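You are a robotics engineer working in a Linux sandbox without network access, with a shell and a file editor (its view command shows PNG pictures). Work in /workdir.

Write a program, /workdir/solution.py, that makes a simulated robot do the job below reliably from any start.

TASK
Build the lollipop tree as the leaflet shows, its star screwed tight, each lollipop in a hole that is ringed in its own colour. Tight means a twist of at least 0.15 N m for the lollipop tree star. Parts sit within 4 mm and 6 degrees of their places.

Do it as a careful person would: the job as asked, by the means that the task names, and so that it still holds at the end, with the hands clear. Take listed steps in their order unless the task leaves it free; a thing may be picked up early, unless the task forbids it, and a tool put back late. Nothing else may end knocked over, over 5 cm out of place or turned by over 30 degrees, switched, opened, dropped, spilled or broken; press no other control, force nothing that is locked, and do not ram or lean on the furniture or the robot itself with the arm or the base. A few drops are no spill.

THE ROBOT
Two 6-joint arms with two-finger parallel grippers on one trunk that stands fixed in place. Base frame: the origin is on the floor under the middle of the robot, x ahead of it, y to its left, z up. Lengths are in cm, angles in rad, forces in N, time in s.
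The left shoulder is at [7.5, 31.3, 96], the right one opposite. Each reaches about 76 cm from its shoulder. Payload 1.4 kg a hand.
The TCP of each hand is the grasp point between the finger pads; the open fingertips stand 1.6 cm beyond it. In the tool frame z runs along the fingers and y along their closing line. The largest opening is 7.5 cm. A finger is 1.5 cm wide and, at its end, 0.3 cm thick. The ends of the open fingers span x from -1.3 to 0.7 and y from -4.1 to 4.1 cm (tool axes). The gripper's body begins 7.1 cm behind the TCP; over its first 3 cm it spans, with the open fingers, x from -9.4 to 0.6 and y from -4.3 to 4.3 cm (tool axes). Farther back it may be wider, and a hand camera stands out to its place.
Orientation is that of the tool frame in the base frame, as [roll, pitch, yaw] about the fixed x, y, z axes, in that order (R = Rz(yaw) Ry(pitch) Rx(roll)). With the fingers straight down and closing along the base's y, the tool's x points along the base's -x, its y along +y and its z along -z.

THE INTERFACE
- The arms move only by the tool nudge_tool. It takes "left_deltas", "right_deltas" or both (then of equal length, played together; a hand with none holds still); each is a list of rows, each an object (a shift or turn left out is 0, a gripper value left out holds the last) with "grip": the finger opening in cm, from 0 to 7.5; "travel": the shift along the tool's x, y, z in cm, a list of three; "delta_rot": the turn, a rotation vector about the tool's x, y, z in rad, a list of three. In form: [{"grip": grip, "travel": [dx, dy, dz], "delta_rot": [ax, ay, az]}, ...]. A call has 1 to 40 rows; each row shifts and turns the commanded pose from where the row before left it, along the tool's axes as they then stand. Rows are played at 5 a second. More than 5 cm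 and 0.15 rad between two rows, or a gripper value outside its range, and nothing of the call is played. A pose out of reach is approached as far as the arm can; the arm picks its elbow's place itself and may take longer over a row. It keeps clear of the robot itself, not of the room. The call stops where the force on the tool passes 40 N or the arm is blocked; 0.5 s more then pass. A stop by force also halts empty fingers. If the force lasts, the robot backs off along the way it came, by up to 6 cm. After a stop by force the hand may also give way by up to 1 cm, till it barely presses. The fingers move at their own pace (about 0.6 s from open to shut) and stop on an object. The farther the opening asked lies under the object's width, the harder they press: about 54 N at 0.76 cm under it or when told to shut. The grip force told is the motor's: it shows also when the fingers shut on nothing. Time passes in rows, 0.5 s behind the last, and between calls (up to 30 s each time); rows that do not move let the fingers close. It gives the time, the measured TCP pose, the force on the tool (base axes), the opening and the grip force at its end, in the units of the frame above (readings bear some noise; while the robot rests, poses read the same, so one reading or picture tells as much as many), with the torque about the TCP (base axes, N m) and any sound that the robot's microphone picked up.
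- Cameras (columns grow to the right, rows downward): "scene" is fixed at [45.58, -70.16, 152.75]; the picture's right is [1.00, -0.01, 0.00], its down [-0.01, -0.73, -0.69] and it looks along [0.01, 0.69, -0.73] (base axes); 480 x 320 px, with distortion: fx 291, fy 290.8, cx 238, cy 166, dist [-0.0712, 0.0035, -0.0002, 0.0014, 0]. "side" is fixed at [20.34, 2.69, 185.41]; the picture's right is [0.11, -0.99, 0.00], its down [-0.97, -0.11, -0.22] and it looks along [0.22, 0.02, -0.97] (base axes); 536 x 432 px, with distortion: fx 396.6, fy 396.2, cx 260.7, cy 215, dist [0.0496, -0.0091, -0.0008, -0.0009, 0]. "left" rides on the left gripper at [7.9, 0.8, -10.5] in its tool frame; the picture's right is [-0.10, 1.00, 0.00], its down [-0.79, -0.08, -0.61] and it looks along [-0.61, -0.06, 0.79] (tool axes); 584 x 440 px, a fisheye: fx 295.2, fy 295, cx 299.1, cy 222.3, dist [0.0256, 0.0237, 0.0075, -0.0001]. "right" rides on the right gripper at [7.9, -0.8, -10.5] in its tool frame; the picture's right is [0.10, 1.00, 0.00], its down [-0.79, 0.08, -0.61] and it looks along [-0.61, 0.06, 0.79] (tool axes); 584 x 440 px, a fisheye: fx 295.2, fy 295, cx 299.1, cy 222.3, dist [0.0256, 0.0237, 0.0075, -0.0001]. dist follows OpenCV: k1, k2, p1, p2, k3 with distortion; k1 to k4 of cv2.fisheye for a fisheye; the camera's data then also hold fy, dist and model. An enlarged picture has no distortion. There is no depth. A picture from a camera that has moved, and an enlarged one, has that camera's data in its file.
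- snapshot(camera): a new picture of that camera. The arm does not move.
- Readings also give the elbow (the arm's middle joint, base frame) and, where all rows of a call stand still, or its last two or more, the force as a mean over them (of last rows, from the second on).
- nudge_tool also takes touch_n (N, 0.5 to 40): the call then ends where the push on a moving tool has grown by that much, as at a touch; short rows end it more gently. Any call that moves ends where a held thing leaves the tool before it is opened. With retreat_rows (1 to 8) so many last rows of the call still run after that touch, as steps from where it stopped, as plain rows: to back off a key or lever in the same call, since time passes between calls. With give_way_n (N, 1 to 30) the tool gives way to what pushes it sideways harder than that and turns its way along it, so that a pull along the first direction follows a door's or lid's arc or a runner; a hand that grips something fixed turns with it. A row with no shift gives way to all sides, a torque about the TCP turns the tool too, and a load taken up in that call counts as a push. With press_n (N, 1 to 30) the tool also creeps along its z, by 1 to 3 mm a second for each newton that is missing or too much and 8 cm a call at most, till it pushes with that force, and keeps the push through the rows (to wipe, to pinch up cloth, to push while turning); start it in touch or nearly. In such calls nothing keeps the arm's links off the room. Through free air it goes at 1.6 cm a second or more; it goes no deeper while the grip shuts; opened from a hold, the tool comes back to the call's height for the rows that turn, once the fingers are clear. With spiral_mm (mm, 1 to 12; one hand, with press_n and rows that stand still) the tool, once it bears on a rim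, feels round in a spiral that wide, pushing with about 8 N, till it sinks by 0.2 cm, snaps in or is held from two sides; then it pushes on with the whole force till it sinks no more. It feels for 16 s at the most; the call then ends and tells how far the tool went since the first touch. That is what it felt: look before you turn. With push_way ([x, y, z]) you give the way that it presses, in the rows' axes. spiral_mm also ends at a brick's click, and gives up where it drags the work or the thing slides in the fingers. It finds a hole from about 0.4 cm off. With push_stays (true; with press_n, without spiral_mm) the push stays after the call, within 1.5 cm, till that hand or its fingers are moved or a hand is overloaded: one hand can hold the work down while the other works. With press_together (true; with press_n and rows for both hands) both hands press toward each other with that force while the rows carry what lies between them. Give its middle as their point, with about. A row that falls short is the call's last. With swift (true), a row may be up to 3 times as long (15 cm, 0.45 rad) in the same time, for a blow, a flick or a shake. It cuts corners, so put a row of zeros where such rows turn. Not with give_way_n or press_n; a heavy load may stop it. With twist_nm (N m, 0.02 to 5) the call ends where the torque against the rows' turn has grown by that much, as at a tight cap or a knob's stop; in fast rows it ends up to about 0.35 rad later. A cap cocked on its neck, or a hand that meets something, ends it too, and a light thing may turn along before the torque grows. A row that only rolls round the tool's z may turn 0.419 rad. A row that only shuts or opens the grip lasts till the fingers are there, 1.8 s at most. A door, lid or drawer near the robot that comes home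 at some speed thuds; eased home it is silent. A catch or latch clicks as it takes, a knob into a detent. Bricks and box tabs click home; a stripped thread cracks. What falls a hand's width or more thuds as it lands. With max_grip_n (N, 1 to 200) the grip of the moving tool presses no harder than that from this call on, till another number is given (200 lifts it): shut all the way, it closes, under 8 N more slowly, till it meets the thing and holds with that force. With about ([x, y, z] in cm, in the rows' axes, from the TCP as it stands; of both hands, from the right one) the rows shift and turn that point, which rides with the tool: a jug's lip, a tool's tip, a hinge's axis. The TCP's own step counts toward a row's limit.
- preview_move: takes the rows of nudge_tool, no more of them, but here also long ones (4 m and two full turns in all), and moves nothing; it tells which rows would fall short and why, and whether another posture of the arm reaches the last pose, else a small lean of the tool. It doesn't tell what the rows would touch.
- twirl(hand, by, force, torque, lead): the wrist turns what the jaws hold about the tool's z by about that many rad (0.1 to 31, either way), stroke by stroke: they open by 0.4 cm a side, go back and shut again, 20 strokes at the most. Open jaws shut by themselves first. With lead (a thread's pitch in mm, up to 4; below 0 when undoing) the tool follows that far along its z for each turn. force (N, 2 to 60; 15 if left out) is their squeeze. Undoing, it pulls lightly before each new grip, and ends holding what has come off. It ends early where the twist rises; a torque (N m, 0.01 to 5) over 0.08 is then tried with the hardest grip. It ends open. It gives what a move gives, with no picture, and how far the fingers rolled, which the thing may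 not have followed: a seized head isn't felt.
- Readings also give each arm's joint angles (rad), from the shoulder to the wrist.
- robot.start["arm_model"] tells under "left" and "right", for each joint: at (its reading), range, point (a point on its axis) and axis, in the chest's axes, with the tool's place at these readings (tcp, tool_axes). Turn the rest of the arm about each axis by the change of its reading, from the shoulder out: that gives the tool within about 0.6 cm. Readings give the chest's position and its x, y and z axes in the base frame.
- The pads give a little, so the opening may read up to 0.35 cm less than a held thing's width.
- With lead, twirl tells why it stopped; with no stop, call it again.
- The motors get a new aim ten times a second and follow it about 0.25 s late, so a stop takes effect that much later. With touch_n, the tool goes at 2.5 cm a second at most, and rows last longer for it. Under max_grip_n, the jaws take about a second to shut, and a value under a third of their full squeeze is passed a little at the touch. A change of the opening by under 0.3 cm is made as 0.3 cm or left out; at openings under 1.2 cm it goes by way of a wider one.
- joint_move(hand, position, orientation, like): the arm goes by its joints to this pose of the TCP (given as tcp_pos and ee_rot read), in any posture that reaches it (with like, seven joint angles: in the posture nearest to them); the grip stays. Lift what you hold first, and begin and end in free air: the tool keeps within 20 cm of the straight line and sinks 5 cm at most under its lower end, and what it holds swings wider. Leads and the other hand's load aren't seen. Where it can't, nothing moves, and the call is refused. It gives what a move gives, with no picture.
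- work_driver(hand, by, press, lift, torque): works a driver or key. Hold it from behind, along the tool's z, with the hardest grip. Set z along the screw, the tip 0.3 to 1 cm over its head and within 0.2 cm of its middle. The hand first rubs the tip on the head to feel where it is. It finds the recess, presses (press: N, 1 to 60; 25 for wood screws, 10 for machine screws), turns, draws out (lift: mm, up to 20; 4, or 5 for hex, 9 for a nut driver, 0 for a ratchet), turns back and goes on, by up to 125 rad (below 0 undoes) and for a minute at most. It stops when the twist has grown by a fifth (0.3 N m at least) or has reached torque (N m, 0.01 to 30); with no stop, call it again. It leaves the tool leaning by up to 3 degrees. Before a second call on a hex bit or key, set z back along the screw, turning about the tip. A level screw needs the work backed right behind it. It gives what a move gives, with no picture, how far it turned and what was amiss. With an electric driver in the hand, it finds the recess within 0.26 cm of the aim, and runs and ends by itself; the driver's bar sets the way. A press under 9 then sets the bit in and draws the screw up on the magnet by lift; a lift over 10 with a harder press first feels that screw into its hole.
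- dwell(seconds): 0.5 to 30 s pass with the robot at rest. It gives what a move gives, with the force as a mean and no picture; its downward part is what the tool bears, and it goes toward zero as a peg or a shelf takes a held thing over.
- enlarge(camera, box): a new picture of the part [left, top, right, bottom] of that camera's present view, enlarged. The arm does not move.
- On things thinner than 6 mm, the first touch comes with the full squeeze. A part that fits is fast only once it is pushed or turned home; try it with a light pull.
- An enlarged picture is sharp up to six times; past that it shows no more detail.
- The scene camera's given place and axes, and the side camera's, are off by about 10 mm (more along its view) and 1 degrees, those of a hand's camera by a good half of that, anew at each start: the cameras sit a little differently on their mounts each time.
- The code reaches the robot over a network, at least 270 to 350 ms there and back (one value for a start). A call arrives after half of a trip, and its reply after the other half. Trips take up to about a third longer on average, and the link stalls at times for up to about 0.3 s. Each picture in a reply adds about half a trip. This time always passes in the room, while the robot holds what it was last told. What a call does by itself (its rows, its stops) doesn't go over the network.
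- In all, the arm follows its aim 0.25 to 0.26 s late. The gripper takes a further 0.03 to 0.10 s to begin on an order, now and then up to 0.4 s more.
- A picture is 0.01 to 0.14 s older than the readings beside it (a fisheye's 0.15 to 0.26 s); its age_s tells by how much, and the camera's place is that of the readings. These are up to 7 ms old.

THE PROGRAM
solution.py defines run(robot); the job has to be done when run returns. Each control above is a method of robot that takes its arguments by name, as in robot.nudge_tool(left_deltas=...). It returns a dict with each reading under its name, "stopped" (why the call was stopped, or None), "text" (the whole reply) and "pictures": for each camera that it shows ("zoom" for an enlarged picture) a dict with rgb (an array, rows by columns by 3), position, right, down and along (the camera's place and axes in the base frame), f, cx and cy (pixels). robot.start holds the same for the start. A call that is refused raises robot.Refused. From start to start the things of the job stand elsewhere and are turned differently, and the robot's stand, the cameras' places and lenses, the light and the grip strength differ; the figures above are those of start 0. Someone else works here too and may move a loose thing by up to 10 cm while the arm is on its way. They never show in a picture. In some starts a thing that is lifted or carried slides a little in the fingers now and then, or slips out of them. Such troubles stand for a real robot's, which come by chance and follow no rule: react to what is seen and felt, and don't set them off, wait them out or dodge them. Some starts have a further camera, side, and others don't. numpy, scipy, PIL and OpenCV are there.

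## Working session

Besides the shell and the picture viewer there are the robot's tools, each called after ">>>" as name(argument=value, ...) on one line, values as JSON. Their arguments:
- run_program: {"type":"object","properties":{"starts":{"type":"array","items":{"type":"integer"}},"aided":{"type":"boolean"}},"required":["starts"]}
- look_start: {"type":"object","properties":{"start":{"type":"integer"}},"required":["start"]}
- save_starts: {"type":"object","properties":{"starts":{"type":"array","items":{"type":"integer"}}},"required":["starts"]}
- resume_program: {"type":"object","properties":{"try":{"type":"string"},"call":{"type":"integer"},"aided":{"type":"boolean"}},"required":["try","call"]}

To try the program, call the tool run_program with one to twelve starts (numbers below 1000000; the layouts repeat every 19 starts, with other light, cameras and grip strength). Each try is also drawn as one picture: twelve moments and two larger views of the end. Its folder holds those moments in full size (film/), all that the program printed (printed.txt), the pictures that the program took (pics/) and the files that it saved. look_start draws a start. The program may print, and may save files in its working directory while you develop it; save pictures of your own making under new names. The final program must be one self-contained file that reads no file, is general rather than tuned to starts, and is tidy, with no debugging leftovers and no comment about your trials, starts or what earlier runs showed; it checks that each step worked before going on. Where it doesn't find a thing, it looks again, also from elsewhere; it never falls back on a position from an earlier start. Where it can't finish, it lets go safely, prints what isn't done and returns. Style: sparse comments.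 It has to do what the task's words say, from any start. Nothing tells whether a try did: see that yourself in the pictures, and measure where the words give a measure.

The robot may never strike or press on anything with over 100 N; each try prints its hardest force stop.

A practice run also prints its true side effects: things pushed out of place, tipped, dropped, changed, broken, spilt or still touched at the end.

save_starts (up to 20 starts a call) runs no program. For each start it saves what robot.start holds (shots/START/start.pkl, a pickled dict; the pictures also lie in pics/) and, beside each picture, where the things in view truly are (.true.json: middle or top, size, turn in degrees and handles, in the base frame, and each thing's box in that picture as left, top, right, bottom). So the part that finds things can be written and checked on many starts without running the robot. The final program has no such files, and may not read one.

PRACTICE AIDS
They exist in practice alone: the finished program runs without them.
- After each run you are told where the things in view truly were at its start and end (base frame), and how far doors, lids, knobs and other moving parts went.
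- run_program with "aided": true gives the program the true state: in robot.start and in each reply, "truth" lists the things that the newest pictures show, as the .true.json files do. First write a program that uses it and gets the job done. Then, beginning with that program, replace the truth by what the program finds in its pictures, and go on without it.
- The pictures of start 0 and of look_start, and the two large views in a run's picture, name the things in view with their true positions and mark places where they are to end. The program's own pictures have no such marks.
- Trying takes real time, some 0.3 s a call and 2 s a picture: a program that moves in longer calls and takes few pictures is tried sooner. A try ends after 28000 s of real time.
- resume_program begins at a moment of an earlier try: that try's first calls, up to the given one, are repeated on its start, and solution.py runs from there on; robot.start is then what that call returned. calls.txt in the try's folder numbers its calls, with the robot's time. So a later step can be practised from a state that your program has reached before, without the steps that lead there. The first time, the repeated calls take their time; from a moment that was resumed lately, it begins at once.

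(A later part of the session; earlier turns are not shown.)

```bash
cd /workdir && cat dev/p8.py dev/p8a.py dev/p9.py
```

```text
# ---------------------------------------------------------------- joining

class Joint:
    """Leads an arm's load to a mouth: a hole's rim or a peg's top, with z up."""

    def __init__(self, arm, mouth):
        self.arm, self.thing = arm, arm.load
        self.entry = pose(ENTRY[self.thing.kind] * Z)
        self.bias = at(arm.bias)
        self.face(mouth)

    def face(self, mouth):
        M = inv(mouth) @ self.thing.T
        yaw = np.arctan2(M[1, 0] - M[0, 1], M[0, 0] + M[1, 1])
        self.mouth = mouth @ turn(Z, yaw - wrap(yaw, PI / 2) * (SYMMETRY[self.thing.kind] == 4))

    @property
    def tip(self):
        return at(inv(self.mouth) @ self.thing.T @ self.entry)

    def tool(self, point, tilt=0 * Z):
        return self.mouth @ pose(point) @ turn(tilt) @ inv(self.entry) @ self.arm.hold

    def move(self, point, tilt=0 * Z, speed=2.5, **options):
        self.arm.slide(pose(self.bias) @ self.tool(point, tilt), speed, **options)
        LOG('      to', np.array(point), 'tip', self.tip, 'tilt', np.degrees(rotvec(inv(self.mouth) @ self.thing.T)), 'F', self.arm.force)  #D
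        return self.tip

    def trace(self, points, tilt=0 * Z):
        self.arm.slide([pose(self.bias) @ self.tool(point, tilt) for point in points], 1.5)
        LOG('      trace', np.array(points[-1]), 'tip', self.tip, 'tilt', np.degrees(rotvec(inv(self.mouth) @ self.thing.T)), 'F', self.arm.force)  #D
        return self.tip

    def correct(self, miss, share):
        self.bias = self.bias - share * self.mouth[:3, :3] @ miss

    def hover(self, point, tilt=0 * Z, within=0.12, tries=3):
        for _ in range(tries):
            miss = self.move(point, tilt) - point
            if norm(miss[:2]) < within and abs(miss[2]) < 0.25:
                break
            self.correct(miss, 0.6)

    def drop_in(self, offset):
        """Tries to slip the load's tip in by lowering it straight."""
        for _ in range(2):
            self.hover(offset + 0.35 * Z)
            if self.move(offset - 0.75 * Z, speed=1.5)[2] < -0.38:
                return True
        return False

    def dip(self, corner):
        return np.cross(Z, unit(corner)) * (0.18 if self.thing.kind == 'trunk' else -0.15)

    def corner_in(self, corner, offset):
        """Dips one corner of a square joint in, slides it home along the diagonal and straightens up."""
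        tilt = self.dip(corner)
        self.hover(offset - 0.25 * corner + 0.85 * Z, tilt, 0.15, 2)
        self.move(offset - 0.25 * corner - 0.5 * Z, tilt, 1.5)
        self.move(offset + 0.45 * corner - 0.7 * Z, tilt, 1.2)
        self.move(offset + 0.1 * corner - 1.2 * Z, speed=1.5)
        return self.tip[2] < -0.55

    def push_home(self):
        """Pushes the load down, rocking it if it sticks."""
        depth = SUNK[self.thing.kind]
        for tilt in [0 * Z, *circle(4, 0.035), 0 * Z]:
            tip = self.move(-(depth + 0.9) * Z, tilt)
            if tip[2] < 0.4 - depth:
                self.move([*tip[:2], tip[2] - 0.2])
                return True
        return False

    @property
    def down(self):
        """The way to aim for a straight push down, as the arm yields mostly at its shoulder."""
        out = (at(self.mouth) - self.arm.shoulder) @ self.mouth[:3, :3]
        return -Z + out * [1, 1, 0] * out[2] / norm(out[:2]) ** 2

    def feel_in(self, random):
        """Presses a stick's tip into its hole; where it misses, drags it lightly across."""
        self.hover(0.3 * Z, tries=2)
        hole, path = 0 * Z, [0 * Z]
        for k in range(5):
            tip = self.trace(path + list(hole + circle(4, 0.15) + np.linspace(0.4, 1.0, 4)[:, None] * self.down))
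            if tip[2] < -0.4:
                return True
            hole, path = random.normal(0, 0.04 * k, 3) * [1, 1, 0], []
            way = unit((hole - tip) * [1, 1, 0])
            for pull in 0.4, 0.7, 1.0:
                if tip[2] > -0.2 and (hole - tip) @ way > 0.03:
                    self.correct(Z * (tip[2] > 0.1), 0.2)
                    tip = self.trace([hole + 0.3 * self.down, hole + pull * way + 0.3 * self.down])
        return False

    def sink(self, side, lean=0.045, push=0.35):
        """Lowers a stick to its hole's bottom, leaning it lightly on the rim, as a loose one would topple much farther."""
        tilt, bottom = lean * np.cross(Z, side), push * side - 1.55 * Z
        path = [bottom + 0.7 * Z] * 3
        for press in 0.6, 1.2:
            if self.trace([*path, bottom, bottom + press * self.down, bottom + 0.2 * self.down], tilt)[2] < -1.42:
                return True
            path = list(circle(4, 0.3, -2))
        return self.tip[2] < -1.25


class Fitter(Hands):
    def marks(self, upper):
        """What can be seen of the tree's base or of its upper part, in the base's frame."""
        if not upper:
            return ring_pieces(BASE_HOLES, self.ring_colours)
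        return ring_pieces(TIER_HOLES + BODY * Z, ['pink'] * 4) + [('steel', tube(0.3, ROD - 0.9, ROD, 12))]

    def line_up(self, joint, mouth, height):
        """Hovers over a mouth, given in the base's frame, and measures both the load and the tree; gives the change at the tip."""
        arm, upper = joint.arm, mouth[2] > 0 and joint.thing.kind != 'tier'
        point = height * Z
        if joint.thing.kind == 'lollipop':
            # The white tip shows best against the far side of the coloured ring.
            eye = at(inv(joint.mouth) @ joint.tool(point) @ arm.eye)
            behind = -0.85 * unit(eye * [1, 1, 0])
            point = behind + (eye - behind) * height / eye[2]
        joint.move(point, speed=4)
        marks = self.marks(upper)
        near = np.array([points.mean(0) for _, points in marks])
        view = self.sight(arm, joint.thing, carry(self.base, near[norm((near - mouth)[:, :2]) < 9.5]), 1.5)
        before, tip = arm.hold, joint.tip
        self.check_hold(arm, view)
        if norm(rotvec(inv(before) @ arm.hold)) > 0.2:
            raise Trouble(f'the {joint.thing.name} has turned in the hand')
        spread = [0.25, 0.25, 0.12, 0.025, 0.025, 0.05] if upper else [0.25, 0.25, 0.12, 0.008, 0.008, 0.015]
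        tree, quality = fit([view], marks, self.base, spread, pivot=pose(mouth * [1, 1, 0]))
        LOG('   tree', carry(tree, [mouth])[0] - carry(self.base, [mouth])[0], np.degrees(rotvec(tree @ inv(self.base))), 'q', quality); SHOT(view, 'tree', (marks, tree), (arm.load.pieces, arm.load.T))  #D
        if quality < 0.2:
            raise Shifted('the tree is not where it was')
        joint.face(tree @ pose(mouth))
        return norm(joint.tip - tip)

    def enter(self, joint, mouth, offset):
        """Tries once to push the load home."""
        arm, kind = joint.arm, joint.thing.kind
        lead = (ROD - SHAFT) * (kind == 'tier')
        if self.line_up(joint, mouth, lead + 0.9) > 0.35:
            self.line_up(joint, mouth, lead + 0.9)
        if SYMMETRY[kind] == 4:
            if lead:
                joint.hover((lead + 0.5) * Z)
            corners = brick([-1, 1], [-1, 1], [0])
            tools = np.array([joint.tool(0 * Z, joint.dip(corner)) for corner in corners])
            cost = self.trial(arm, tools, [(0 * Z, 0, arm.width), (Z, 0, arm.width)], [joint.thing])
            entered = joint.corner_in(corners[np.argmin(cost + self.random.uniform(0, 0.5, 4))], offset)
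        else:
            entered = joint.drop_in(offset)
        return entered and (kind == 'star' or (joint.sink() if kind == 'lollipop' else joint.push_home()))

    def seat(self, arm, mouth, T):
        """Joins the load, still held, to the tree; T is the tool's pose when it is home."""
        thing = arm.load
        self.park(self.other(arm))
        self.go(arm, arm.ik(pose(RISE[thing.kind] * Z) @ T))
        joint = Joint(arm, self.base @ pose(mouth))
        ahead = unit(at(inv(self.base @ pose(mouth)) @ T @ arm.eye) * [1, 1, 0])
        try:
            for offset in [0 * Z, 0 * Z, *0.2 * self.random.permutation([ahead, -ahead]), *0.2 * self.random.permutation(np.cross([Z, -Z], ahead))]:
                if self.enter(joint, mouth, offset):
                    return joint
            raise Trouble(f'the {thing.name} does not go in')
        except Trouble:
            arm.retreat(max(RISE[thing.kind] - SUNK[thing.kind] - joint.tip[2], 0.5) * Z)
            raise

    def leave(self, joint):
        """Lets go of a part that is home and sees that it stays there; gives how far its middle is off."""
        arm, thing = joint.arm, joint.thing
        self.let_go(arm, 0.8)
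        thing.T = home = joint.mouth @ pose(-(SUNK[thing.kind] + ENTRY[thing.kind]) * Z)
        seen = self.spot(arm, thing, [], 2)
        off = thing.middle - carry(home, [MIDDLE[thing.kind] * Z])[0]
        LOG('   left', off, axis(thing.T), TRUTH(arm.robot, thing), arm.robot.clock)  #D
        if not seen or norm(off) > 1.3:
            raise Lost(thing)
        return off


# ---------------------------------------------------------------- the star

PLATE = [g for g in GRASPS['star'] if g.zone == 'plate' and g.finish < NEVER]
NOTCH = 2 * PI / NOTCHES
TIGHT = 0.27


class Turner(Fitter):
    def best_stroke(self, star):
        """Arm, grasp, its pose on the star and the number of notches for the next clockwise stroke."""
        T = star.T @ spins(NOTCHES)[:, None] @ np.array([g.G for g in PLATE])
        stages = [(0 * Z, 0, 2.7), (0 * Z, 2.5, 4), (0 * Z, BACK, 5)]
        reach = sweeps(np.array([self.trial(arm, T, stages, [star]) for arm in self.arms]))
        onward = reach.max((0, 2))
        onward = np.maximum(onward, np.roll(onward, NOTCHES // 2))
        options = [(n + 0.8 * min(onward[spin - n + d] for d in (-1, 0, 1)) - 2 * PLATE[k].finish, a, k, spin, n)
                   for a, k, spin in itertools.product((0, 1), range(len(PLATE)), (0, NOTCHES // 2)) for n in range(1, reach[a, spin, k] + 1)]
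        if not options:
            raise Trouble('the star is out of reach')
        _, a, k, spin, n = max(options)
        return self.arms[a], PLATE[k], spins(NOTCHES)[spin] @ PLATE[k].G, n

    def stroke(self, arm, notches):
        """Turns the held star clockwise and lets it go; gives the twist beyond the arm's friction if that is tight, else 0."""
        star = arm.load
        start = pose(-0.2 * Z) @ arm.bias @ star.T
        turned, firm = 0.0, []
        while turned < notches - 0.1 and len(firm) < 6 and (len(firm) < 2 or np.mean(firm[-2:]) < TIGHT):
            steps = turned + np.linspace(0, 0.4 if firm else min(3, notches - turned), 2 if firm else 4)[1:]
            path = arm.ik(start @ turn(Z, -steps * NOTCH) @ arm.hold)
            if leeway(path).min() < 0:
                break
            arm.play(list(path), **({} if firm else {'twist_nm': 0.18}))
            turned = steps[-1] if not arm.stopped else max(turned + 0.3, -rotvec(inv(start) @ star.T)[2] / NOTCH)
            net = arm.torque[2] - np.median(arm.idle_twist)
            firm = firm + [net] if net > 0.15 or (arm.stopped and not firm) else []
            LOG('      turn', turned * 7.5, 'w', arm.width, 'M', arm.torque[2], 'net', net) if firm else 0  #D
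            if not firm:
                arm.idle_twist.append(arm.torque[2])
        self.let_go(arm, 1.8)
        twist_felt = np.mean(firm[-2:]) if len(firm) > 1 else 0
        return twist_felt if twist_felt >= TIGHT or len(firm) == 6 else 0

    def tighten(self, star):
        """Screws the star down, the hands taking turns."""
        for _ in range(40):
            arm, grasp, G, notches = self.best_stroke(star)
            self.park(self.other(arm))
            self.go(arm, arm.ik(star.T @ G @ pose(-BACK * Z)), 4.0)
            if not self.spot(arm, star, [], 2):
                raise Lost(star)
            LOG('stroke', arm.name, notches, at(inv(self.base) @ star.T), arm.robot.clock)  #D
            arm.slide(arm.bias @ star.T @ G, 6)
            if self.close(arm, star, grasp, G, 4.0) and self.stroke(arm, notches):
                return
        raise Trouble('the star does not get tight')

    def screw(self, arm):
        """Starts the star, which the arm holds on the rod, on its thread and screws it tight."""
        star = arm.load
        T = star.T @ turn(Z, -np.arange(1, 13) * NOTCH) @ arm.hold
        self.stroke(arm, np.cumprod(self.trial(arm, T, [(0 * Z, 0, arm.width + 1.8), (0 * Z, 5, arm.width + 1.8)], [star]) < 4).sum())
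        self.tighten(star)


# ---------------------------------------------------------------- the job

class Slot:
    """A place on the tree: what belongs there, its mouth in the base's frame, and the thing that fills it."""

    def __init__(self, label, mouth):
        self.label, self.mouth, self.thing = label, mouth, None
        self.kind = 'lollipop' if label in SWEETS else label
        self.home = pose(mouth - (SUNK[self.kind] + ENTRY[self.kind]) * Z)


class Job(Turner):
    def __init__(self, robot):
        super().__init__(robot)
        self.refused, self.slots, self.last_seen = robot.Refused, [], {}

    def build(self):
        self.survey()
        self.assemble()

    def assemble(self):
        core = [Slot('trunk', 0 * Z), Slot('tier', SHAFT * Z), Slot('bead', ROD * Z), Slot('star', ROD * Z)]
        lower = sorted(map(Slot, self.ring_colours, BASE_HOLES), key=lambda slot: -slot.mouth[0])
        upper = sorted([Slot('pink', hole + BODY * Z) for hole in TIER_HOLES], key=lambda slot: -slot.mouth[0])
        self.slots = core + lower + upper
        for slot in core:
            if not any(self.fill(slot) for _ in range(2)):
                return
        self.refind_base()
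        for _ in range(3):
            for group in lower, upper:
                for limit in 18, NEVER:
                    for k, slot in enumerate(group):
                        # A hole at the back is hard to get at between filled ones.
                        hinders = any(not s.thing and s.mouth[0] > 4 and norm(s.mouth - slot.mouth) < 6 for s in group[:k])
                        if not slot.thing and (limit == NEVER or not hinders):
                            self.fill(slot, limit)
            self.inspect(lower + upper)
            if all(slot.thing for slot in self.slots):
                return

    def fill(self, slot, limit=NEVER):
        """Fills a slot, unless picking a thing for it costs more than the limit."""
        thing = None
        for _ in range(6):
            try:
                place = self.base @ slot.home
                if not (thing and thing.holder):
                    loose = self.loose(slot.label)
                    if not loose:
                        break
                    outlook = self.outlook(loose[0], [place])
                    costs = [self.best_pick(t, outlook)[0] for t in loose]
                    if min(costs) >= min(limit + min(cost.min() for cost in outlook.values()), NEVER):
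                        break
                    thing = loose[np.argmin(costs)]
                self.mount(thing, slot, self.bring(thing, place, outlook))
                break
            except (Trouble, self.refused) as trouble:
                self.recover(trouble)
        self.empty_hands()
        LOG('FILLED' if slot.thing else 'OPEN', slot.label, slot.mouth, self.arms[0].robot.clock); SAVE(f'at{CALLS[0]}', (self,))  #D
        return bool(slot.thing)

    def mount(self, thing, slot, T):
        arm = thing.holder
        joint = self.seat(arm, slot.mouth, T)
        if thing.kind == 'star':
            self.screw(arm)
        else:
            if thing.kind == 'lollipop':
                joint.centre_tip()
            self.leave(joint)
            thing.T = self.base @ slot.home
        slot.thing, thing.placed = thing, True

    def recover(self, trouble):
        LOG('TROUBLE', repr(trouble))  #D
        try:
            if isinstance(trouble, Lost):
                self.forget(trouble.thing)
            elif isinstance(trouble, Shifted):
                self.refind_base()
        except (Trouble, self.refused) as further:
            LOG('FURTHER', repr(further))  #D
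            pass

    def forget(self, thing):
        arm = thing.holder
        if arm and arm.width > EMPTY:
            self.set_aside(arm)
        elif arm:
            arm.load, thing.holder = None, None
        self.last_seen[thing.label] = thing.middle, thing.failures
        self.things.remove(thing)

    def empty_hands(self):
        for arm in self.arms:
            for _ in range(3):
                try:
                    if arm.load:
                        self.set_aside(arm)
                except (Trouble, self.refused) as trouble:
                    self.recover(trouble)

    def loose(self, label):
        """The things with this label that are still to be placed; missing ones are looked for."""
        known = lambda: [t for t in self.things if t.label == label]
        middle, failures = self.last_seen.pop(label, (None, []))
        areas = [(pose([*middle[:2], self.floor + 2]), 10, 4)] if middle is not None else []
        sides = sorted((-1, 1), key=lambda side: -side * (middle[1] if areas else 1))
        areas += [(self.mat @ pose([3, 24 * side, 2]), 22, 8) for side in sides]
        views = []
        for centre, half, count in areas:
            if len(known()) >= WANTED[label]:
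                break
            arm = self.arms[int(centre[1, 3] < self.base[1, 3])]
            self.park(self.other(arm))
            self.cover(arm, level_grid(centre, (-min(half, 18), min(half, 18) + 1), (-half, half + 1), 2.5).reshape(-1, 3), count, views)
            for thing in self.find(label, list(views)):
                LOG('   found', thing.name, at(thing.T), axis(thing.T))  #D
                if len(known()) < WANTED[label] and all(norm(thing.middle - t.middle) > 2 for t in known()) and not self.on_tree(thing):
                    thing.failures = failures
                    self.things.append(thing)
        return [t for t in known() if not t.placed]

    def on_tree(self, thing):
        return any(solid.distance(thing.middle) < 0.6 for t in self.things if t.placed for solid in solids_of(t))

    def refind_base(self):
        """Finds the base anew from its rings; what is on it moves along."""
        views = []
        for arm in self.arms:
            self.park(self.other(arm))
            self.cover(arm, carry(self.base, BASE_HOLES), 2, views, 32)
        marks = [(view.on_level(px, self.base[2, 3]), hole) for view in views for px, hue, _ in ring_marks(view, 31) if view.ray(px)[2] < -0.4
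                 for hole, colour in zip(BASE_HOLES, self.ring_colours) if hue[colour] < min(hue.values()) + 0.1]
        if len(marks) < 12:
            raise Trouble('the base is not in sight')
        points, holes = map(np.array, zip(*marks))
        turns = pose(R=self.base[:3, :3]) @ turn(Z, np.arange(-1.55, 1.55, 0.03))
        middles = points - carry(turns, holes)
        votes = np.array([np.maximum(0.8 - cdist(m, m), 0).sum(1) for m in middles])
        k, n = np.unravel_index(votes.argmax(), votes.shape)
        base, count = fit_rings(views, pose(middles[k, n]) @ turns[k], BASE_HOLES, [1, 1, 0.05, 0.002, 0.002, 0.1], (1.0, 0.6, 0.4))
        LOG('   base', at(inv(self.base) @ base), np.degrees(rotvec(inv(self.base) @ base)), count)  #D
        if count < 6:
            raise Trouble('the base is not in sight')
        for thing in self.things:
            if thing.placed:
                thing.T = base @ inv(self.base) @ thing.T
        self.base = base

    def inspect(self, slots):
        """Looks the lollipops over and opens the slots of those that are gone."""
        views, filled = [], [slot for slot in slots if slot.thing]
        for arm in self.arms * 2:
            unseen = [at(slot.thing.T) for slot in filled if len(slot.thing.showing(views)) < 2]
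            if unseen:
                self.park(self.other(arm))
                self.cover(arm, np.array(unseen), 2, views)
        for slot in filled:
            if len(slot.thing.showing(views)) < 2:
                LOG('GONE', slot.label, slot.mouth)  #D
                self.forget(slot.thing)
                slot.thing = None

    def withdraw(self):
        self.empty_hands()
        for arm in self.arms * 2:
            try:
                self.park(arm)
            except (Trouble, self.refused):
                pass
        missing = [slot.label for slot in self.slots if not slot.thing]
        print('Not done:', ', '.join(missing) or 'the whole tree') if missing or not self.slots else print('The lollipop tree is built.')
```

```bash
cd /workdir && cat dev/p1.py dev/dbg.py dev/p3.py dev/e1.py dev/e9.py
```

```text
"""Builds the lollipop tree with two arms, guided by the hand cameras. Lengths are in cm."""
import itertools

import cv2
import numpy as np
from scipy import ndimage
from scipy.optimize import least_squares
from scipy.spatial.distance import cdist
from scipy.spatial.transform import Rotation

PI = np.pi
X, Y, Z = np.eye(3)


class Trouble(Exception):
    """A step did not work."""


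class Lost(Trouble):
    """A thing is not where it was taken to be."""

    def __init__(self, thing):
        super().__init__(f'the {thing.name} got lost')
        self.thing = thing


class Shifted(Trouble):
    """The tree has moved."""


# ---------------------------------------------------------------- geometry

def norm(v):
    return np.linalg.norm(v, axis=-1)


def unit(v):
    return np.asarray(v, float) / (norm(v)[..., None] + 1e-12)


def pose(p=(0, 0, 0), R=np.eye(3)):
    p = np.asarray(p, float)
    T = np.zeros(np.broadcast_shapes(p.shape[:-1], R.shape[:-2]) + (4, 4))
    T[..., :3, :3], T[..., :3, 3], T[..., 3, 3] = R, p, 1
    return T


def turn(axis, angle=1.0):
    v = np.asarray(angle, float)[..., None] * axis
    return pose(R=Rotation.from_rotvec(v.reshape(-1, 3)).as_matrix().reshape(v.shape[:-1] + (3, 3)))


def rotvec(T):
    return Rotation.from_matrix(T[..., :3, :3]).as_rotvec()


def twist(x):
    return pose(x[..., :3]) @ turn(x[..., 3:6])


def inv(T):
    R = np.swapaxes(T[..., :3, :3], -1, -2)
    return pose(-(R @ T[..., :3, 3:])[..., 0], R)


def at(T):
    return T[..., :3, 3]


def axis(T, k=2):
    return T[..., :3, k]


def carry(T, points):
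    return np.asarray(points, float) @ np.swapaxes(T[..., :3, :3], -1, -2) + at(T)[..., None, :]


def frame(p, z, x=(0.9, 0.31, 0.17)):
    z = unit(z)
    y = unit(np.cross(z, x))
    return pose(p, np.stack(np.broadcast_arrays(np.cross(y, z), y, z), -1))


def angle(a, b):
    return np.arccos(np.clip(np.sum(unit(a) * unit(b), -1), -1, 1))


def wrap(a, period=2 * PI):
    return (a + period / 2) % period - period / 2


def grid(*values):
    return [g.ravel() for g in np.meshgrid(*values, indexing='ij')]


def circle(n, radius=1.0, z=0.0, start=0.0):
    a = start + np.arange(n) * 2 * PI / n
    return np.c_[radius * np.cos(a), radius * np.sin(a), np.full(n, z)]


def tube(radius, z0, z1, n=32):
    return np.r_[circle(n, radius, z0), circle(n, radius, z1)]


def brick(xs, ys, zs):
    return np.array(list(itertools.product(xs, ys, zs)), float)


def beads(a, b, r0, r1, n):
    """A row of n spheres (x, y, z, radius) from a to b."""
    return np.linspace([*a, r0], [*b, r1], n)


def spheres(T, local):
    moved = carry(T, local[:, :3])
    return np.concatenate([moved, np.broadcast_to(local[:, 3:], moved.shape[:-1] + (1,))], -1)


def directions(n):
    k = np.arange(n) + 0.5
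    z = 1 - 2 * k / n
    return np.c_[np.sqrt(1 - z * z) * np.cos(2.39996 * k), np.sqrt(1 - z * z) * np.sin(2.39996 * k), z]


# ---------------------------------------------------------------- kinematics

UPPER, FORE, WRIST, HAND = 26.4, (24.5, 0, 6.0), 7.4, (4.4, 0, 16.63)
LOW = np.array([-2.0, -1.53, 0.56, -1.535, -1.535, -2.059])
HIGH = np.array([2.0, 2.05, 3.05, 1.535, 1.535, 2.059])
BACKLASH = np.array([0.0019, 0, 0, 0, 0.0007, 0.0003])
FINGER = np.vstack([beads((low + r, r, z), (0.65 - r, r, z), r, r, n) for z, low, r, n in (
    (1.45, -0.75, 0.17, 4), (1.0, -1.15, 0.21, 4), (0.5, -1.55, 0.25, 4), (-0.1, -2.05, 0.31, 4),
    (-0.9, -2.7, 0.46, 4), (-1.9, -3.6, 0.7, 3), (-3.1, -4.9, 0.95, 3), (-4.5, -6.3, 1.25, 3), (-6, -9.3, 1.35, 5))])
PALM = np.vstack([beads((-8.3, y, -8), (-0.5, y, -8), 1.2, 1.2, n) for y, n in ((-3.2, 5), (-1.1, 2), (1.1, 2), (3.2, 5))]
                 + [beads((-4.4, 0, -10.5), (-4.4, 0, -16.6), 3.7, 3.7, 3), beads((0.5, 0, -11.6), (5.5, 0, -11.6), 1, 1, 3), [[-8.2, 0, -10.2, 1.5]]])


def hand(width):
    """Spheres that fill the gripper at an opening."""
    finger = FINGER + [0, width / 2, 0, 0]
    return np.vstack([finger, finger * [1, -1, 1, 1], PALM])


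def links(q):
    """Frames of upper arm, forearm, wrist, wrist yoke and tool, seen from the shoulder."""
    q = np.moveaxis(q, -1, 0)
    upper = turn(Z, q[0]) @ pose(2 * X) @ turn(Y, q[1])
    fore = upper @ pose(UPPER * Z) @ turn(Y, q[2] - PI / 2)
    wrist = fore @ pose(FORE) @ turn(Y, q[3])
    yoke = wrist @ pose(WRIST * X) @ turn(Z, q[4]) @ turn(Y, PI / 2)
    return upper, fore, wrist, yoke, yoke @ turn(Z, q[5]) @ pose(HAND)


def solve(T):
    """Joint angles for tool poses seen from the shoulder; nan out of reach."""
    w = at(T @ pose(-np.array(HAND)))
    q0 = np.arctan2(w[..., 1], w[..., 0])
    Q = turn(Z, -q0) @ T
    z = axis(Q)
    q4, pitch = np.arcsin(np.clip(z[..., 1], -1, 1)), np.arctan2(-z[..., 2], z[..., 0])
    M = inv(turn(Y, pitch) @ turn(Z, q4) @ turn(Y, PI / 2)) @ Q
    r, h = norm(w[..., :2]) - 2 - WRIST * np.cos(pitch), w[..., 2] + WRIST * np.sin(pitch)
    d = np.hypot(r, h)
    c = (UPPER ** 2 + d ** 2 - np.dot(FORE, FORE)) / (2 * UPPER * d)
    q1 = np.arctan2(r, h) - np.arccos(np.where(np.abs(c) < 1, c, np.nan))
    slope = np.arctan2(UPPER * np.cos(q1) - h, r - UPPER * np.sin(q1)) + np.arctan2(FORE[2], FORE[0])
    return np.stack([q0, q1, slope - q1 + PI / 2, pitch - slope, q4, np.arctan2(M[..., 1, 0], M[..., 0, 0])], -1)


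def leeway(q):
    return np.nan_to_num(np.minimum(q - LOW, HIGH - q), nan=-1).min(-1)


# ---------------------------------------------------------------- pictures

def camera_pose(picture):
    R = np.array([picture['right'], picture['down'], picture['along']], float).T
    return pose(picture['position'], Rotation.from_matrix(R).as_matrix())


class View:
    """A hand camera's picture with the joint angles it was taken at."""

    def __init__(self, arm, picture):
        self.arm, self.width, self.rgb = arm, arm.width, picture['rgb']
        self.f = np.array([picture['f'], picture.get('fy', picture['f'])])
        self.c = np.array([picture['cx'], picture['cy']])
        self.k = picture['dist'] if picture.get('model') == 'fisheye' else None
        self.q = arm.read_joints(camera_pose(picture) @ inv(arm.mount), arm.motors) + arm.slack
        self.cache, self.others = {}, np.zeros((0, 4))
        self.place()

    def place(self):
        self.tool = self.arm.fk(self.q)
        self.T = self.tool @ self.arm.eye

    def bend(self, t):
        return t * np.polyval([*self.k[::-1], 1], t * t)

    def pixel(self, c):
        if self.k is None:
            return c[..., :2] / np.maximum(c[..., 2:], 1e-3) * self.f + self.c
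        r = norm(c[..., :2]) + 1e-9
        return c[..., :2] * (self.bend(np.arctan2(r, c[..., 2])) / r)[..., None] * self.f + self.c

    def project(self, points):
        return self.pixel((np.asarray(points, float) - at(self.T)) @ self.T[:3, :3])

    def sight(self, px):
        xy = (np.asarray(px, float) - self.c) / self.f
        if self.k is None:
            return unit(np.concatenate([xy, np.ones_like(xy[..., :1])], -1))
        table = np.linspace(0, 1.6, 800)
        t = np.interp(norm(xy), self.bend(table), table)[..., None]
        return np.concatenate([unit(xy) * np.sin(t), np.cos(t)], -1)

    def ray(self, px):
        return self.sight(px) @ self.T[:3, :3].T

    def on_level(self, px, z):
        d = self.ray(px)
        return at(self.T) + d * ((z - self.T[2, 3]) / np.minimum(d[..., 2:], -1e-3))

    def sample(self, image, px, outside=0.0):
        px = np.asarray(px, np.float32)
        flat = px.reshape(-1, 2)
        padded = np.resize(flat, (len(flat) // 1024 + 1, 1024, 2))
        out = cv2.remap(image, padded, None, cv2.INTER_LINEAR, borderValue=(outside,) * 4)
        return out.reshape((-1,) + image.shape[2:])[:len(flat)].reshape(px.shape[:-1] + image.shape[2:])

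    def kept(self, key, make):
        if key not in self.cache:
            self.cache[key] = np.asarray(make(), np.float32)
        return self.cache[key]

    @property
    def smooth(self):
        return self.kept('smooth', lambda: cv2.GaussianBlur(self.rgb.astype(np.float32), (0, 0), 0.7) + 2)

    @property
    def tone(self):
        """Red-blue and green-magenta log chroma and log brightness, relative to the base's white."""
        mix = np.array([[1, 0, -1], [-0.5, 1, -0.5], [1 / 3, 1 / 3, 1 / 3]]).T
        return self.kept('tone', lambda: np.log(self.smooth / self.arm.white) @ mix)
import pickle, time, os, io, types
np.set_printoptions(precision=2, suppress=True, linewidth=170)
CALLS = [0]
OFF = os.environ.get('OFF')
def LOG(*a):
    a = [round(float(x), 2) if isinstance(x, (float, np.floating)) else x for x in a]
    if OFF: print(*a)
    else:
        with open('log.txt', 'a') as f: print(CALLS[0], *a, file=f)
_G = globals()
class _P(pickle.Pickler):
    def persistent_id(self, o):
        if type(o).__name__ in ('Robot', 'Spy'): return 'robot'
        if isinstance(o, type) and _G.get(o.__name__) is o and o.__module__ == __name__: return 'class:' + o.__name__
        if isinstance(o, dict) and 'smooth' in o: return 'cache'
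class _U(pickle.Unpickler):
    robot = None
    def persistent_load(self, k):
        return self.robot if k == 'robot' else {} if k == 'cache' else _G[k[6:]]
def SAVE(name, obj):
    if OFF: return
    with open(name + '.pkl', 'wb') as f: _P(f).dump(obj)
def LOAD(path, robot=None):
    u = _U(open(path, 'rb')); u.robot = robot
    return u.load()
class Spy:
    def __init__(self, robot):
        self.r = robot; self.start = robot.start; self.Refused = robot.Refused; self.truth = robot.start.get('truth'); self.clock = 0
    def __getattr__(self, name):
        def call(**kw):
            CALLS[0] += 1
            r = getattr(self.r, name)(**kw)
            if r.get('truth'): self.truth = r['truth']
            self.clock = r.get('clock', self.clock); self.last = r
            for k in r:
                if 'sound' in k or 'heard' in k: LOG('   SOUND', k, r[k])
            return r
        return call
KEEP = 1
def SHOT(v, tag, *shapes):
    if OFF: return
    im = v.rgb.copy(); os.makedirs('dbg', exist_ok=True)
    if KEEP: SAVE(f'dbg/{CALLS[0]:04d}_{tag}', (v, shapes))
    for pieces, T in shapes:
        p, n, px, w = edges(v, pieces, T, .1)
        for a, b in zip(v.project(carry(T, p)), w):
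            cv2.circle(im, tuple(int(round(c)) for c in a), 1, (0, 255, 0) if b > .25 else (255, 0, 0), -1)
    cv2.putText(im, f'{CALLS[0]} {tag}', (5, 30), 0, 1, (255, 255, 0), 2)
    os.makedirs('dbg', exist_ok=True); cv2.imwrite(f'dbg/{CALLS[0]:04d}_{tag}.jpg', im[..., ::-1])
def REVIVE(path, robot, cls):
    robot = Spy(robot); t, *rest = LOAD(path, robot); t.__class__ = cls
    for a in t.arms: a.robot = robot; a.read(robot.start); a.__dict__.setdefault('idle_twist', [.1])
    for x in t.things: x.failures = []; x.label = x.colour if x.kind == 'lollipop' else x.kind; x.pieces = Thing(x.kind, x.T, x.colour if x.kind == 'lollipop' else None).pieces
    level = t.arms[0].shoulder[2]; t.stand = [block((-30, -44, level - 16), (17.7, 44, level - 6)), block((-12, -7, level - 6), (6, 7, level + 90))]
    t.refused = robot.Refused; t.__dict__.setdefault('slots', []); t.__dict__.setdefault('last_seen', {})
    return t
def TRUTH(robot, thing):
    L = [x for x in robot.truth or [] if thing.name.split()[0] in x['name']]
    x = min(L, key=lambda x: norm(at(thing.T) - x['centre'])) if L else None
    return x and (x['centre'], x['tilt'], x['yaw'])


# ---------------------------------------------------------------- arms

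EMPTY = 0.1


class Arm:
    def __init__(self, robot, name):
        self.robot, self.name = robot, name
        start = robot.start
        model = start['arm_model'][name]
        self.shoulder = np.array([*model['point'][0][:2], model['point'][1][2]]) + start['chest position']
        self.side = np.sign(self.shoulder[1])
        self.rest = np.array([0.35 * self.side, -0.45, 1.95, 1.2, 0, 0])
        self.error, self.slack, self.motors = np.zeros(17), np.zeros(6), np.zeros(6)
        self.white = np.full(3, 190.0)
        self.load, self.hold, self.grasp, self.held_width = None, None, None, 0
        self.idle_twist = [0.1]
        self.read(start)
        self.aim = self.motors
        self.mount = inv(self.reading) @ camera_pose(start['pictures'][name])
        self.lens = View(self, start['pictures'][name])

    def read(self, reply):
        self.reading = pose(reply[self.name + '_tcp_pos'], Rotation.from_euler('xyz', reply[self.name + '_ee_rot']).as_matrix())
        told = np.delete(reply[self.name + '_joint angles'], 2) - [0, 0, 0, 0, PI / 2, 0]
        before, self.motors = self.motors, self.read_joints(self.reading, told * [-self.side, 1, 1, 1, self.side, -self.side])
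        self.slack = np.clip(self.slack + before - self.motors, -BACKLASH, BACKLASH)
        self.q = self.motors + self.slack
        self.width = reply[self.name + '_grip_width']
        self.force = np.array(reply[self.name + '_ft_force'])
        self.torque = np.array(reply[self.name + '_torque'])
        self.stopped = reply['stopped']
        if self.load:
            self.load.T = self.T @ inv(self.hold)

    def read_joints(self, T, q):
        """The joint angles near q that suit the finer reading of the tool's pose."""
        for _ in range(2):
            M = inv(pose(self.shoulder) @ links(q + 1e-5 * np.eye(7, 6, -1))[-1]) @ T
            miss = np.c_[at(M), 15 * rotvec(M)]
            J = (miss[0] - miss[1:]) / 1e-5
            q = q + np.linalg.solve(J @ J.T + 4 * np.eye(6), J @ miss[0])
        return q

    @property
    def root(self):
        return pose(self.shoulder) @ twist(np.r_[self.error[12:], 0])

    def links(self, q):
        return self.root @ np.array(links(q + self.error[:6]))

    def fk(self, q):
        return self.links(q)[-1]

    def ik(self, T):
        return solve(inv(self.root) @ T) - self.error[:6]

    @property
    def T(self):
        return self.fk(self.q)

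    @property
    def bias(self):
        """The shift from where the tool is to where it is told to be."""
        return pose(at(self.fk(self.aim)) - at(self.T))

    @property
    def eye(self):
        return self.mount @ twist(self.error[6:12])

    def gripper(self, width):
        return np.vstack([hand(width), [*carry(self.eye, [-1.3 * Z])[0], 2.2]])

    def body(self, q, width=None, load=None):
        """Spheres that fill the arm from the elbow on, and whether the hand keeps clear of the arm itself."""
        upper, fore, wrist, yoke, tool = self.links(q)
        limb = np.concatenate([spheres(fore, beads((0, 0, 2), FORE, 5.5, 4.5, 6)), spheres(wrist, beads((0, 0, 0), (4, 0, 0), 4.5, 4, 2))], -2)
        gripper = spheres(tool, self.gripper(self.width if width is None else width))
        root = spheres(upper, beads((0, 0, -4), UPPER * Z, 7, 5, 6))
        apart = lambda a, b: (norm(a[..., None, :3] - b[..., None, :, :3]) - a[..., None, 3] - b[..., None, :, 3]).min((-1, -2))
        camera, bulk = gripper[..., -1:, :], spheres(tool, np.array([[0, 0, 0, 4], [-4.4, 0, -7, 5.5]]))
        clear = (apart(limb, camera) > 0.6) & (apart(root, np.concatenate([camera, bulk], -2)) > 4)
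        clear &= ((at(yoke) - self.shoulder) * axis(turn(Z, q[..., 0]), 0)).sum(-1) > 10
        parts = [limb, spheres(yoke, beads((-5, 0, 0), (-7.5, 0, 0), 4, 4, 2)), gripper]
        return np.concatenate(parts + ([] if load is None else [spheres(tool, load)]), -2), clear

    def rows(self, start, end, pace):
        """Joint angles and rows that lead the commanded pose straight through joint space."""
        fine = np.linspace(start, end, 25)
        T = links(fine)[-1]
        step = inv(T[:-1]) @ T[1:]
        cost = np.max([norm(at(step)) / 4.5, norm(rotvec(step)) / 0.135, np.abs(np.diff(fine, axis=0)).max(1) / 0.2], 0)
        cost = np.r_[0, np.cumsum(cost + 1e-9)] / pace
        share = np.interp(np.linspace(0, cost[-1], int(cost[-1]) + 2), cost, np.linspace(0, 1, 25))
        q = start + share[:, None] * (end - start)
        T = links(q)[-1]
        return [(a, {'travel': at(s).tolist(), 'delta_rot': rotvec(s).tolist()}) for a, s in zip(q[1:], inv(T[:-1]) @ T[1:])]

    def play(self, path, pace=1.0, width=None, preview=False, **options):
        """Follows a path of joint angles at a pace for each leg; False if the robot stopped on the way."""
        steps = [s for a, b, p in zip([self.aim, *path], path, np.broadcast_to(pace, len(path))) for s in self.rows(a, b, p)]
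        if width is not None and not self.load:
            steps[0][1]['grip'] = float(width)
        for k in range(0, len(steps), 40):
            aims, rows = zip(*steps[k:k + 40])
            order = {self.name + '_deltas': list(rows)}
            if preview and 'every row is in reach' not in (told := self.robot.preview_move(**order)['text']):
                LOG('   preview', told[:300], self.aim, aims[-1])  #D
                return False
            self.read(self.robot.nudge_tool(**order, **options))
            if np.abs(aims[-1] - self.motors).max() > 0.15:
                self.stopped = self.stopped or 'astray'
            self.aim = self.motors if self.stopped else aims[-1]
            LOG('   stop', self.name, self.stopped[:140], at(self.T), self.force, self.width) if self.stopped else 0  #D
            if self.load and self.width < 0.55 * self.held_width:
                self.held_width = self.width
                raise Lost(self.load)
            if self.stopped:
                return False
        return True

    def slide(self, T, speed=4.0, **options):
        """Leads the tool in straight lines to one pose or through several, at a speed in cm/s."""
        path = []
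        for start, end in itertools.pairwise([self.fk(self.aim), *np.reshape(T, (-1, 4, 4))]):
            way, swing = at(end) - at(start), rotvec(end @ inv(start))
            share = np.linspace(0, 1, int(max(norm(way), 15 * norm(swing)) / (0.2 * speed)) + 2)[1:, None]
            path += list(self.ik(pose(at(start) + share * way) @ turn(share * swing) @ pose(R=start[:3, :3])))
        if leeway(np.array(path)).min() < -0.02:
            raise Trouble(f'the {self.name} arm cannot go straight on')
        return self.play(path, **options)

    def retreat(self, way):
        """Shifts the hand as far along the way as the arm allows."""
        path = self.ik(pose(np.linspace(0, 1, int(norm(way)) + 2)[1:, None] * way) @ self.fk(self.aim))
        path = list(itertools.takewhile(lambda q: leeway(q) > -0.05, path))
        if path:
            self.play(path)

    def shift_to(self, point):
        self.retreat(point - at(self.fk(self.aim)))

    def back_off(self, distance):
        self.retreat(-distance * axis(self.T))

    def settle(self, T, point, within, tries=6):
        """Corrects the aim till a point of the tool is near its place in pose T; gives the offset between aim and T."""
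        for _ in range(tries):
            off = (carry(T, [point]) - carry(self.T, [point]))[0]
            if norm(off * [1, 1, 0.6]) < within:
                break
            self.slide(pose(0.6 * off * min(1, 0.6 / norm(off))) @ self.fk(self.aim))
        return pose(at(self.fk(self.aim)) - at(T))

    def grip(self, width, force=200):
        self.read(self.robot.nudge_tool(**{self.name + '_deltas': [{'grip': float(width)}]}, max_grip_n=force))
        return self.width

    def snapshot(self):
        return View(self, self.robot.snapshot(camera=self.name)['pictures'][self.name])

    def zoom(self, points, margin=1.0):
        """An enlarged picture that holds the points with a margin around them."""
        c = carry(inv(self.T @ self.eye), np.reshape(points, (-1, 3)))
        px = self.lens.pixel(c)
        size = np.array(self.lens.rgb.shape[1::-1])
        half = np.clip(np.ptp(px, axis=0).max() / 2 + margin * self.lens.f[0] / norm(c).min(), 45, size[1] / 2 - 1)
        middle = np.clip((px.min(0) + px.max(0)) / 2, half, size - half)
        box = np.r_[middle - half, middle + half].astype(int).tolist()
        reply = self.robot.enlarge(camera=self.name, box=box)
        return View(self, reply['pictures']['zoom'])
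class Lab(Job):
    def hold_over(self,slot):
        place=self.base@slot.home;loose=self.loose(slot.label);outlook=self.outlook(loose[0],[place])
        thing=min(loose,key=lambda t:self.best_pick(t,outlook)[0]);T=self.bring(thing,place,outlook);arm=thing.holder
        self.park(self.other(arm));self.go(arm,arm.ik(pose(3*Z)@T));return arm,Joint(arm,self.base@pose(slot.mouth))
    def ball(self,j,tag):
        arm,thing=j.arm,j.thing
        v=self.sight(arm,thing);T=pose(at(thing.T)*[1,1,0]+(j.mouth[2,3]+TIP-1.58)*Z)
        T,q=max((fit([v],thing.pieces,pose(s)@T,[.5,.5,.03,1e-3,1e-3,1e-3]) for s in [0*Z,*circle(5,.7)]),key=lambda r:r[1])
        LOG('BALL',tag,at(T)-at(j.mouth),'q',q,'truth',TRUTH(arm.robot,thing));SHOT(v,'ball',(thing.pieces,T),([],j.mouth)) if 0 else SHOT(v,'ball',(thing.pieces,T))
        return frame(at(T),at(T)-at(j.mouth)+.9*Z,axis(thing.T,0))
    def cycle(self,j,slot,m):
        arm,thing=j.arm,j.thing;c=arm.robot.clock
        for n in range(3):
            if self.line_up(j,slot.mouth,.9)>.35: self.line_up(j,slot.mouth,.9)
            ok=j.feel_in(self.random)
            LOG('ENTER',ok,arm.robot.clock-c)
            y=axis(inv(j.mouth)@arm.T,1);flat=norm(y[:2]);d=unit(y*[1,1,0])*np.sign(y[2])*(1 if m.isupper() else -1)
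            lean,push=(.1,.3) if m in 'Hh' else (0,0)
            if ok and j.sink(d,lean,push): break
            arm.retreat((1.2-j.tip[2])*Z);j.bias=at(arm.bias)
        else: return
        D=j.mouth[:3,:3]@d;inhand=at(inv(arm.hold));cage=lambda:carry(arm.T,[inhand])[0]-at(j.mouth)
        LOG('variant',m,D,flat,'belief',cage())
        arm.load=thing.holder=None
        arm.grip(arm.width+.9);gap=.37/flat
        T=lambda b:pose(j.bias+D*(b-TIP*lean))@j.tool(-1.58*Z,lean*np.cross(Z,d))
        if m in 'Gg': arm.slide(T(1.0+gap),2.5);LOG('  cage',cage(),cage()@D-gap)
        thing.T=self.ball(j,'far')
        arm.slide(T(-.35-gap),2);LOG('  cage',cage(),cage()@D+gap)
        if cage()@D+gap>-.15: arm.slide(T(-.7-gap-(cage()@D+gap)),2);LOG('  cage',cage(),cage()@D+gap)
        arm.slide(T(-.3),3);arm.grip(arm.width+1)
        thing.T=self.ball(j,'OPEN '+m)
        T=pose(at(thing.T)-carry(arm.T,[inhand])[0])@arm.T
        arm.slide(arm.bias@T);arm.settle(T,inhand,.12,2)
        arm.grip(0);arm.hold=inv(thing.T)@arm.T;arm.load,thing.holder=thing,arm
        self.lift(arm);self.check_hold(arm)
        cost,T=self.best_setting(arm,self.base@slot.home);LOG('cost',cost);self.go(arm,arm.ik(pose(3*Z)@T))
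def run(robot):
    t=REVIVE('/workdir/runs/033_start5/at187.pkl',robot,Lab)
    lower=sorted(map(Slot,t.ring_colours,BASE_HOLES),key=lambda slot:-slot.mouth[0])
    slot=lower[0];arm,j=t.hold_over(slot)
    for m in 'GgHhGgHhGgHh':
        try: t.cycle(Joint(arm,t.base@pose(slot.mouth)),slot,m)
        except Trouble as e:
            LOG('TROUBLE',e);arm.retreat(3*Z);t.recover(e);t.empty_hands();arm,j=t.hold_over(slot)


def run(robot):
    robot = Spy(robot)  #D
    job = Job(robot)
    try:
        job.build()
    except (Trouble, robot.Refused) as trouble:
        print('Stopped:', trouble)
    job.withdraw()
```

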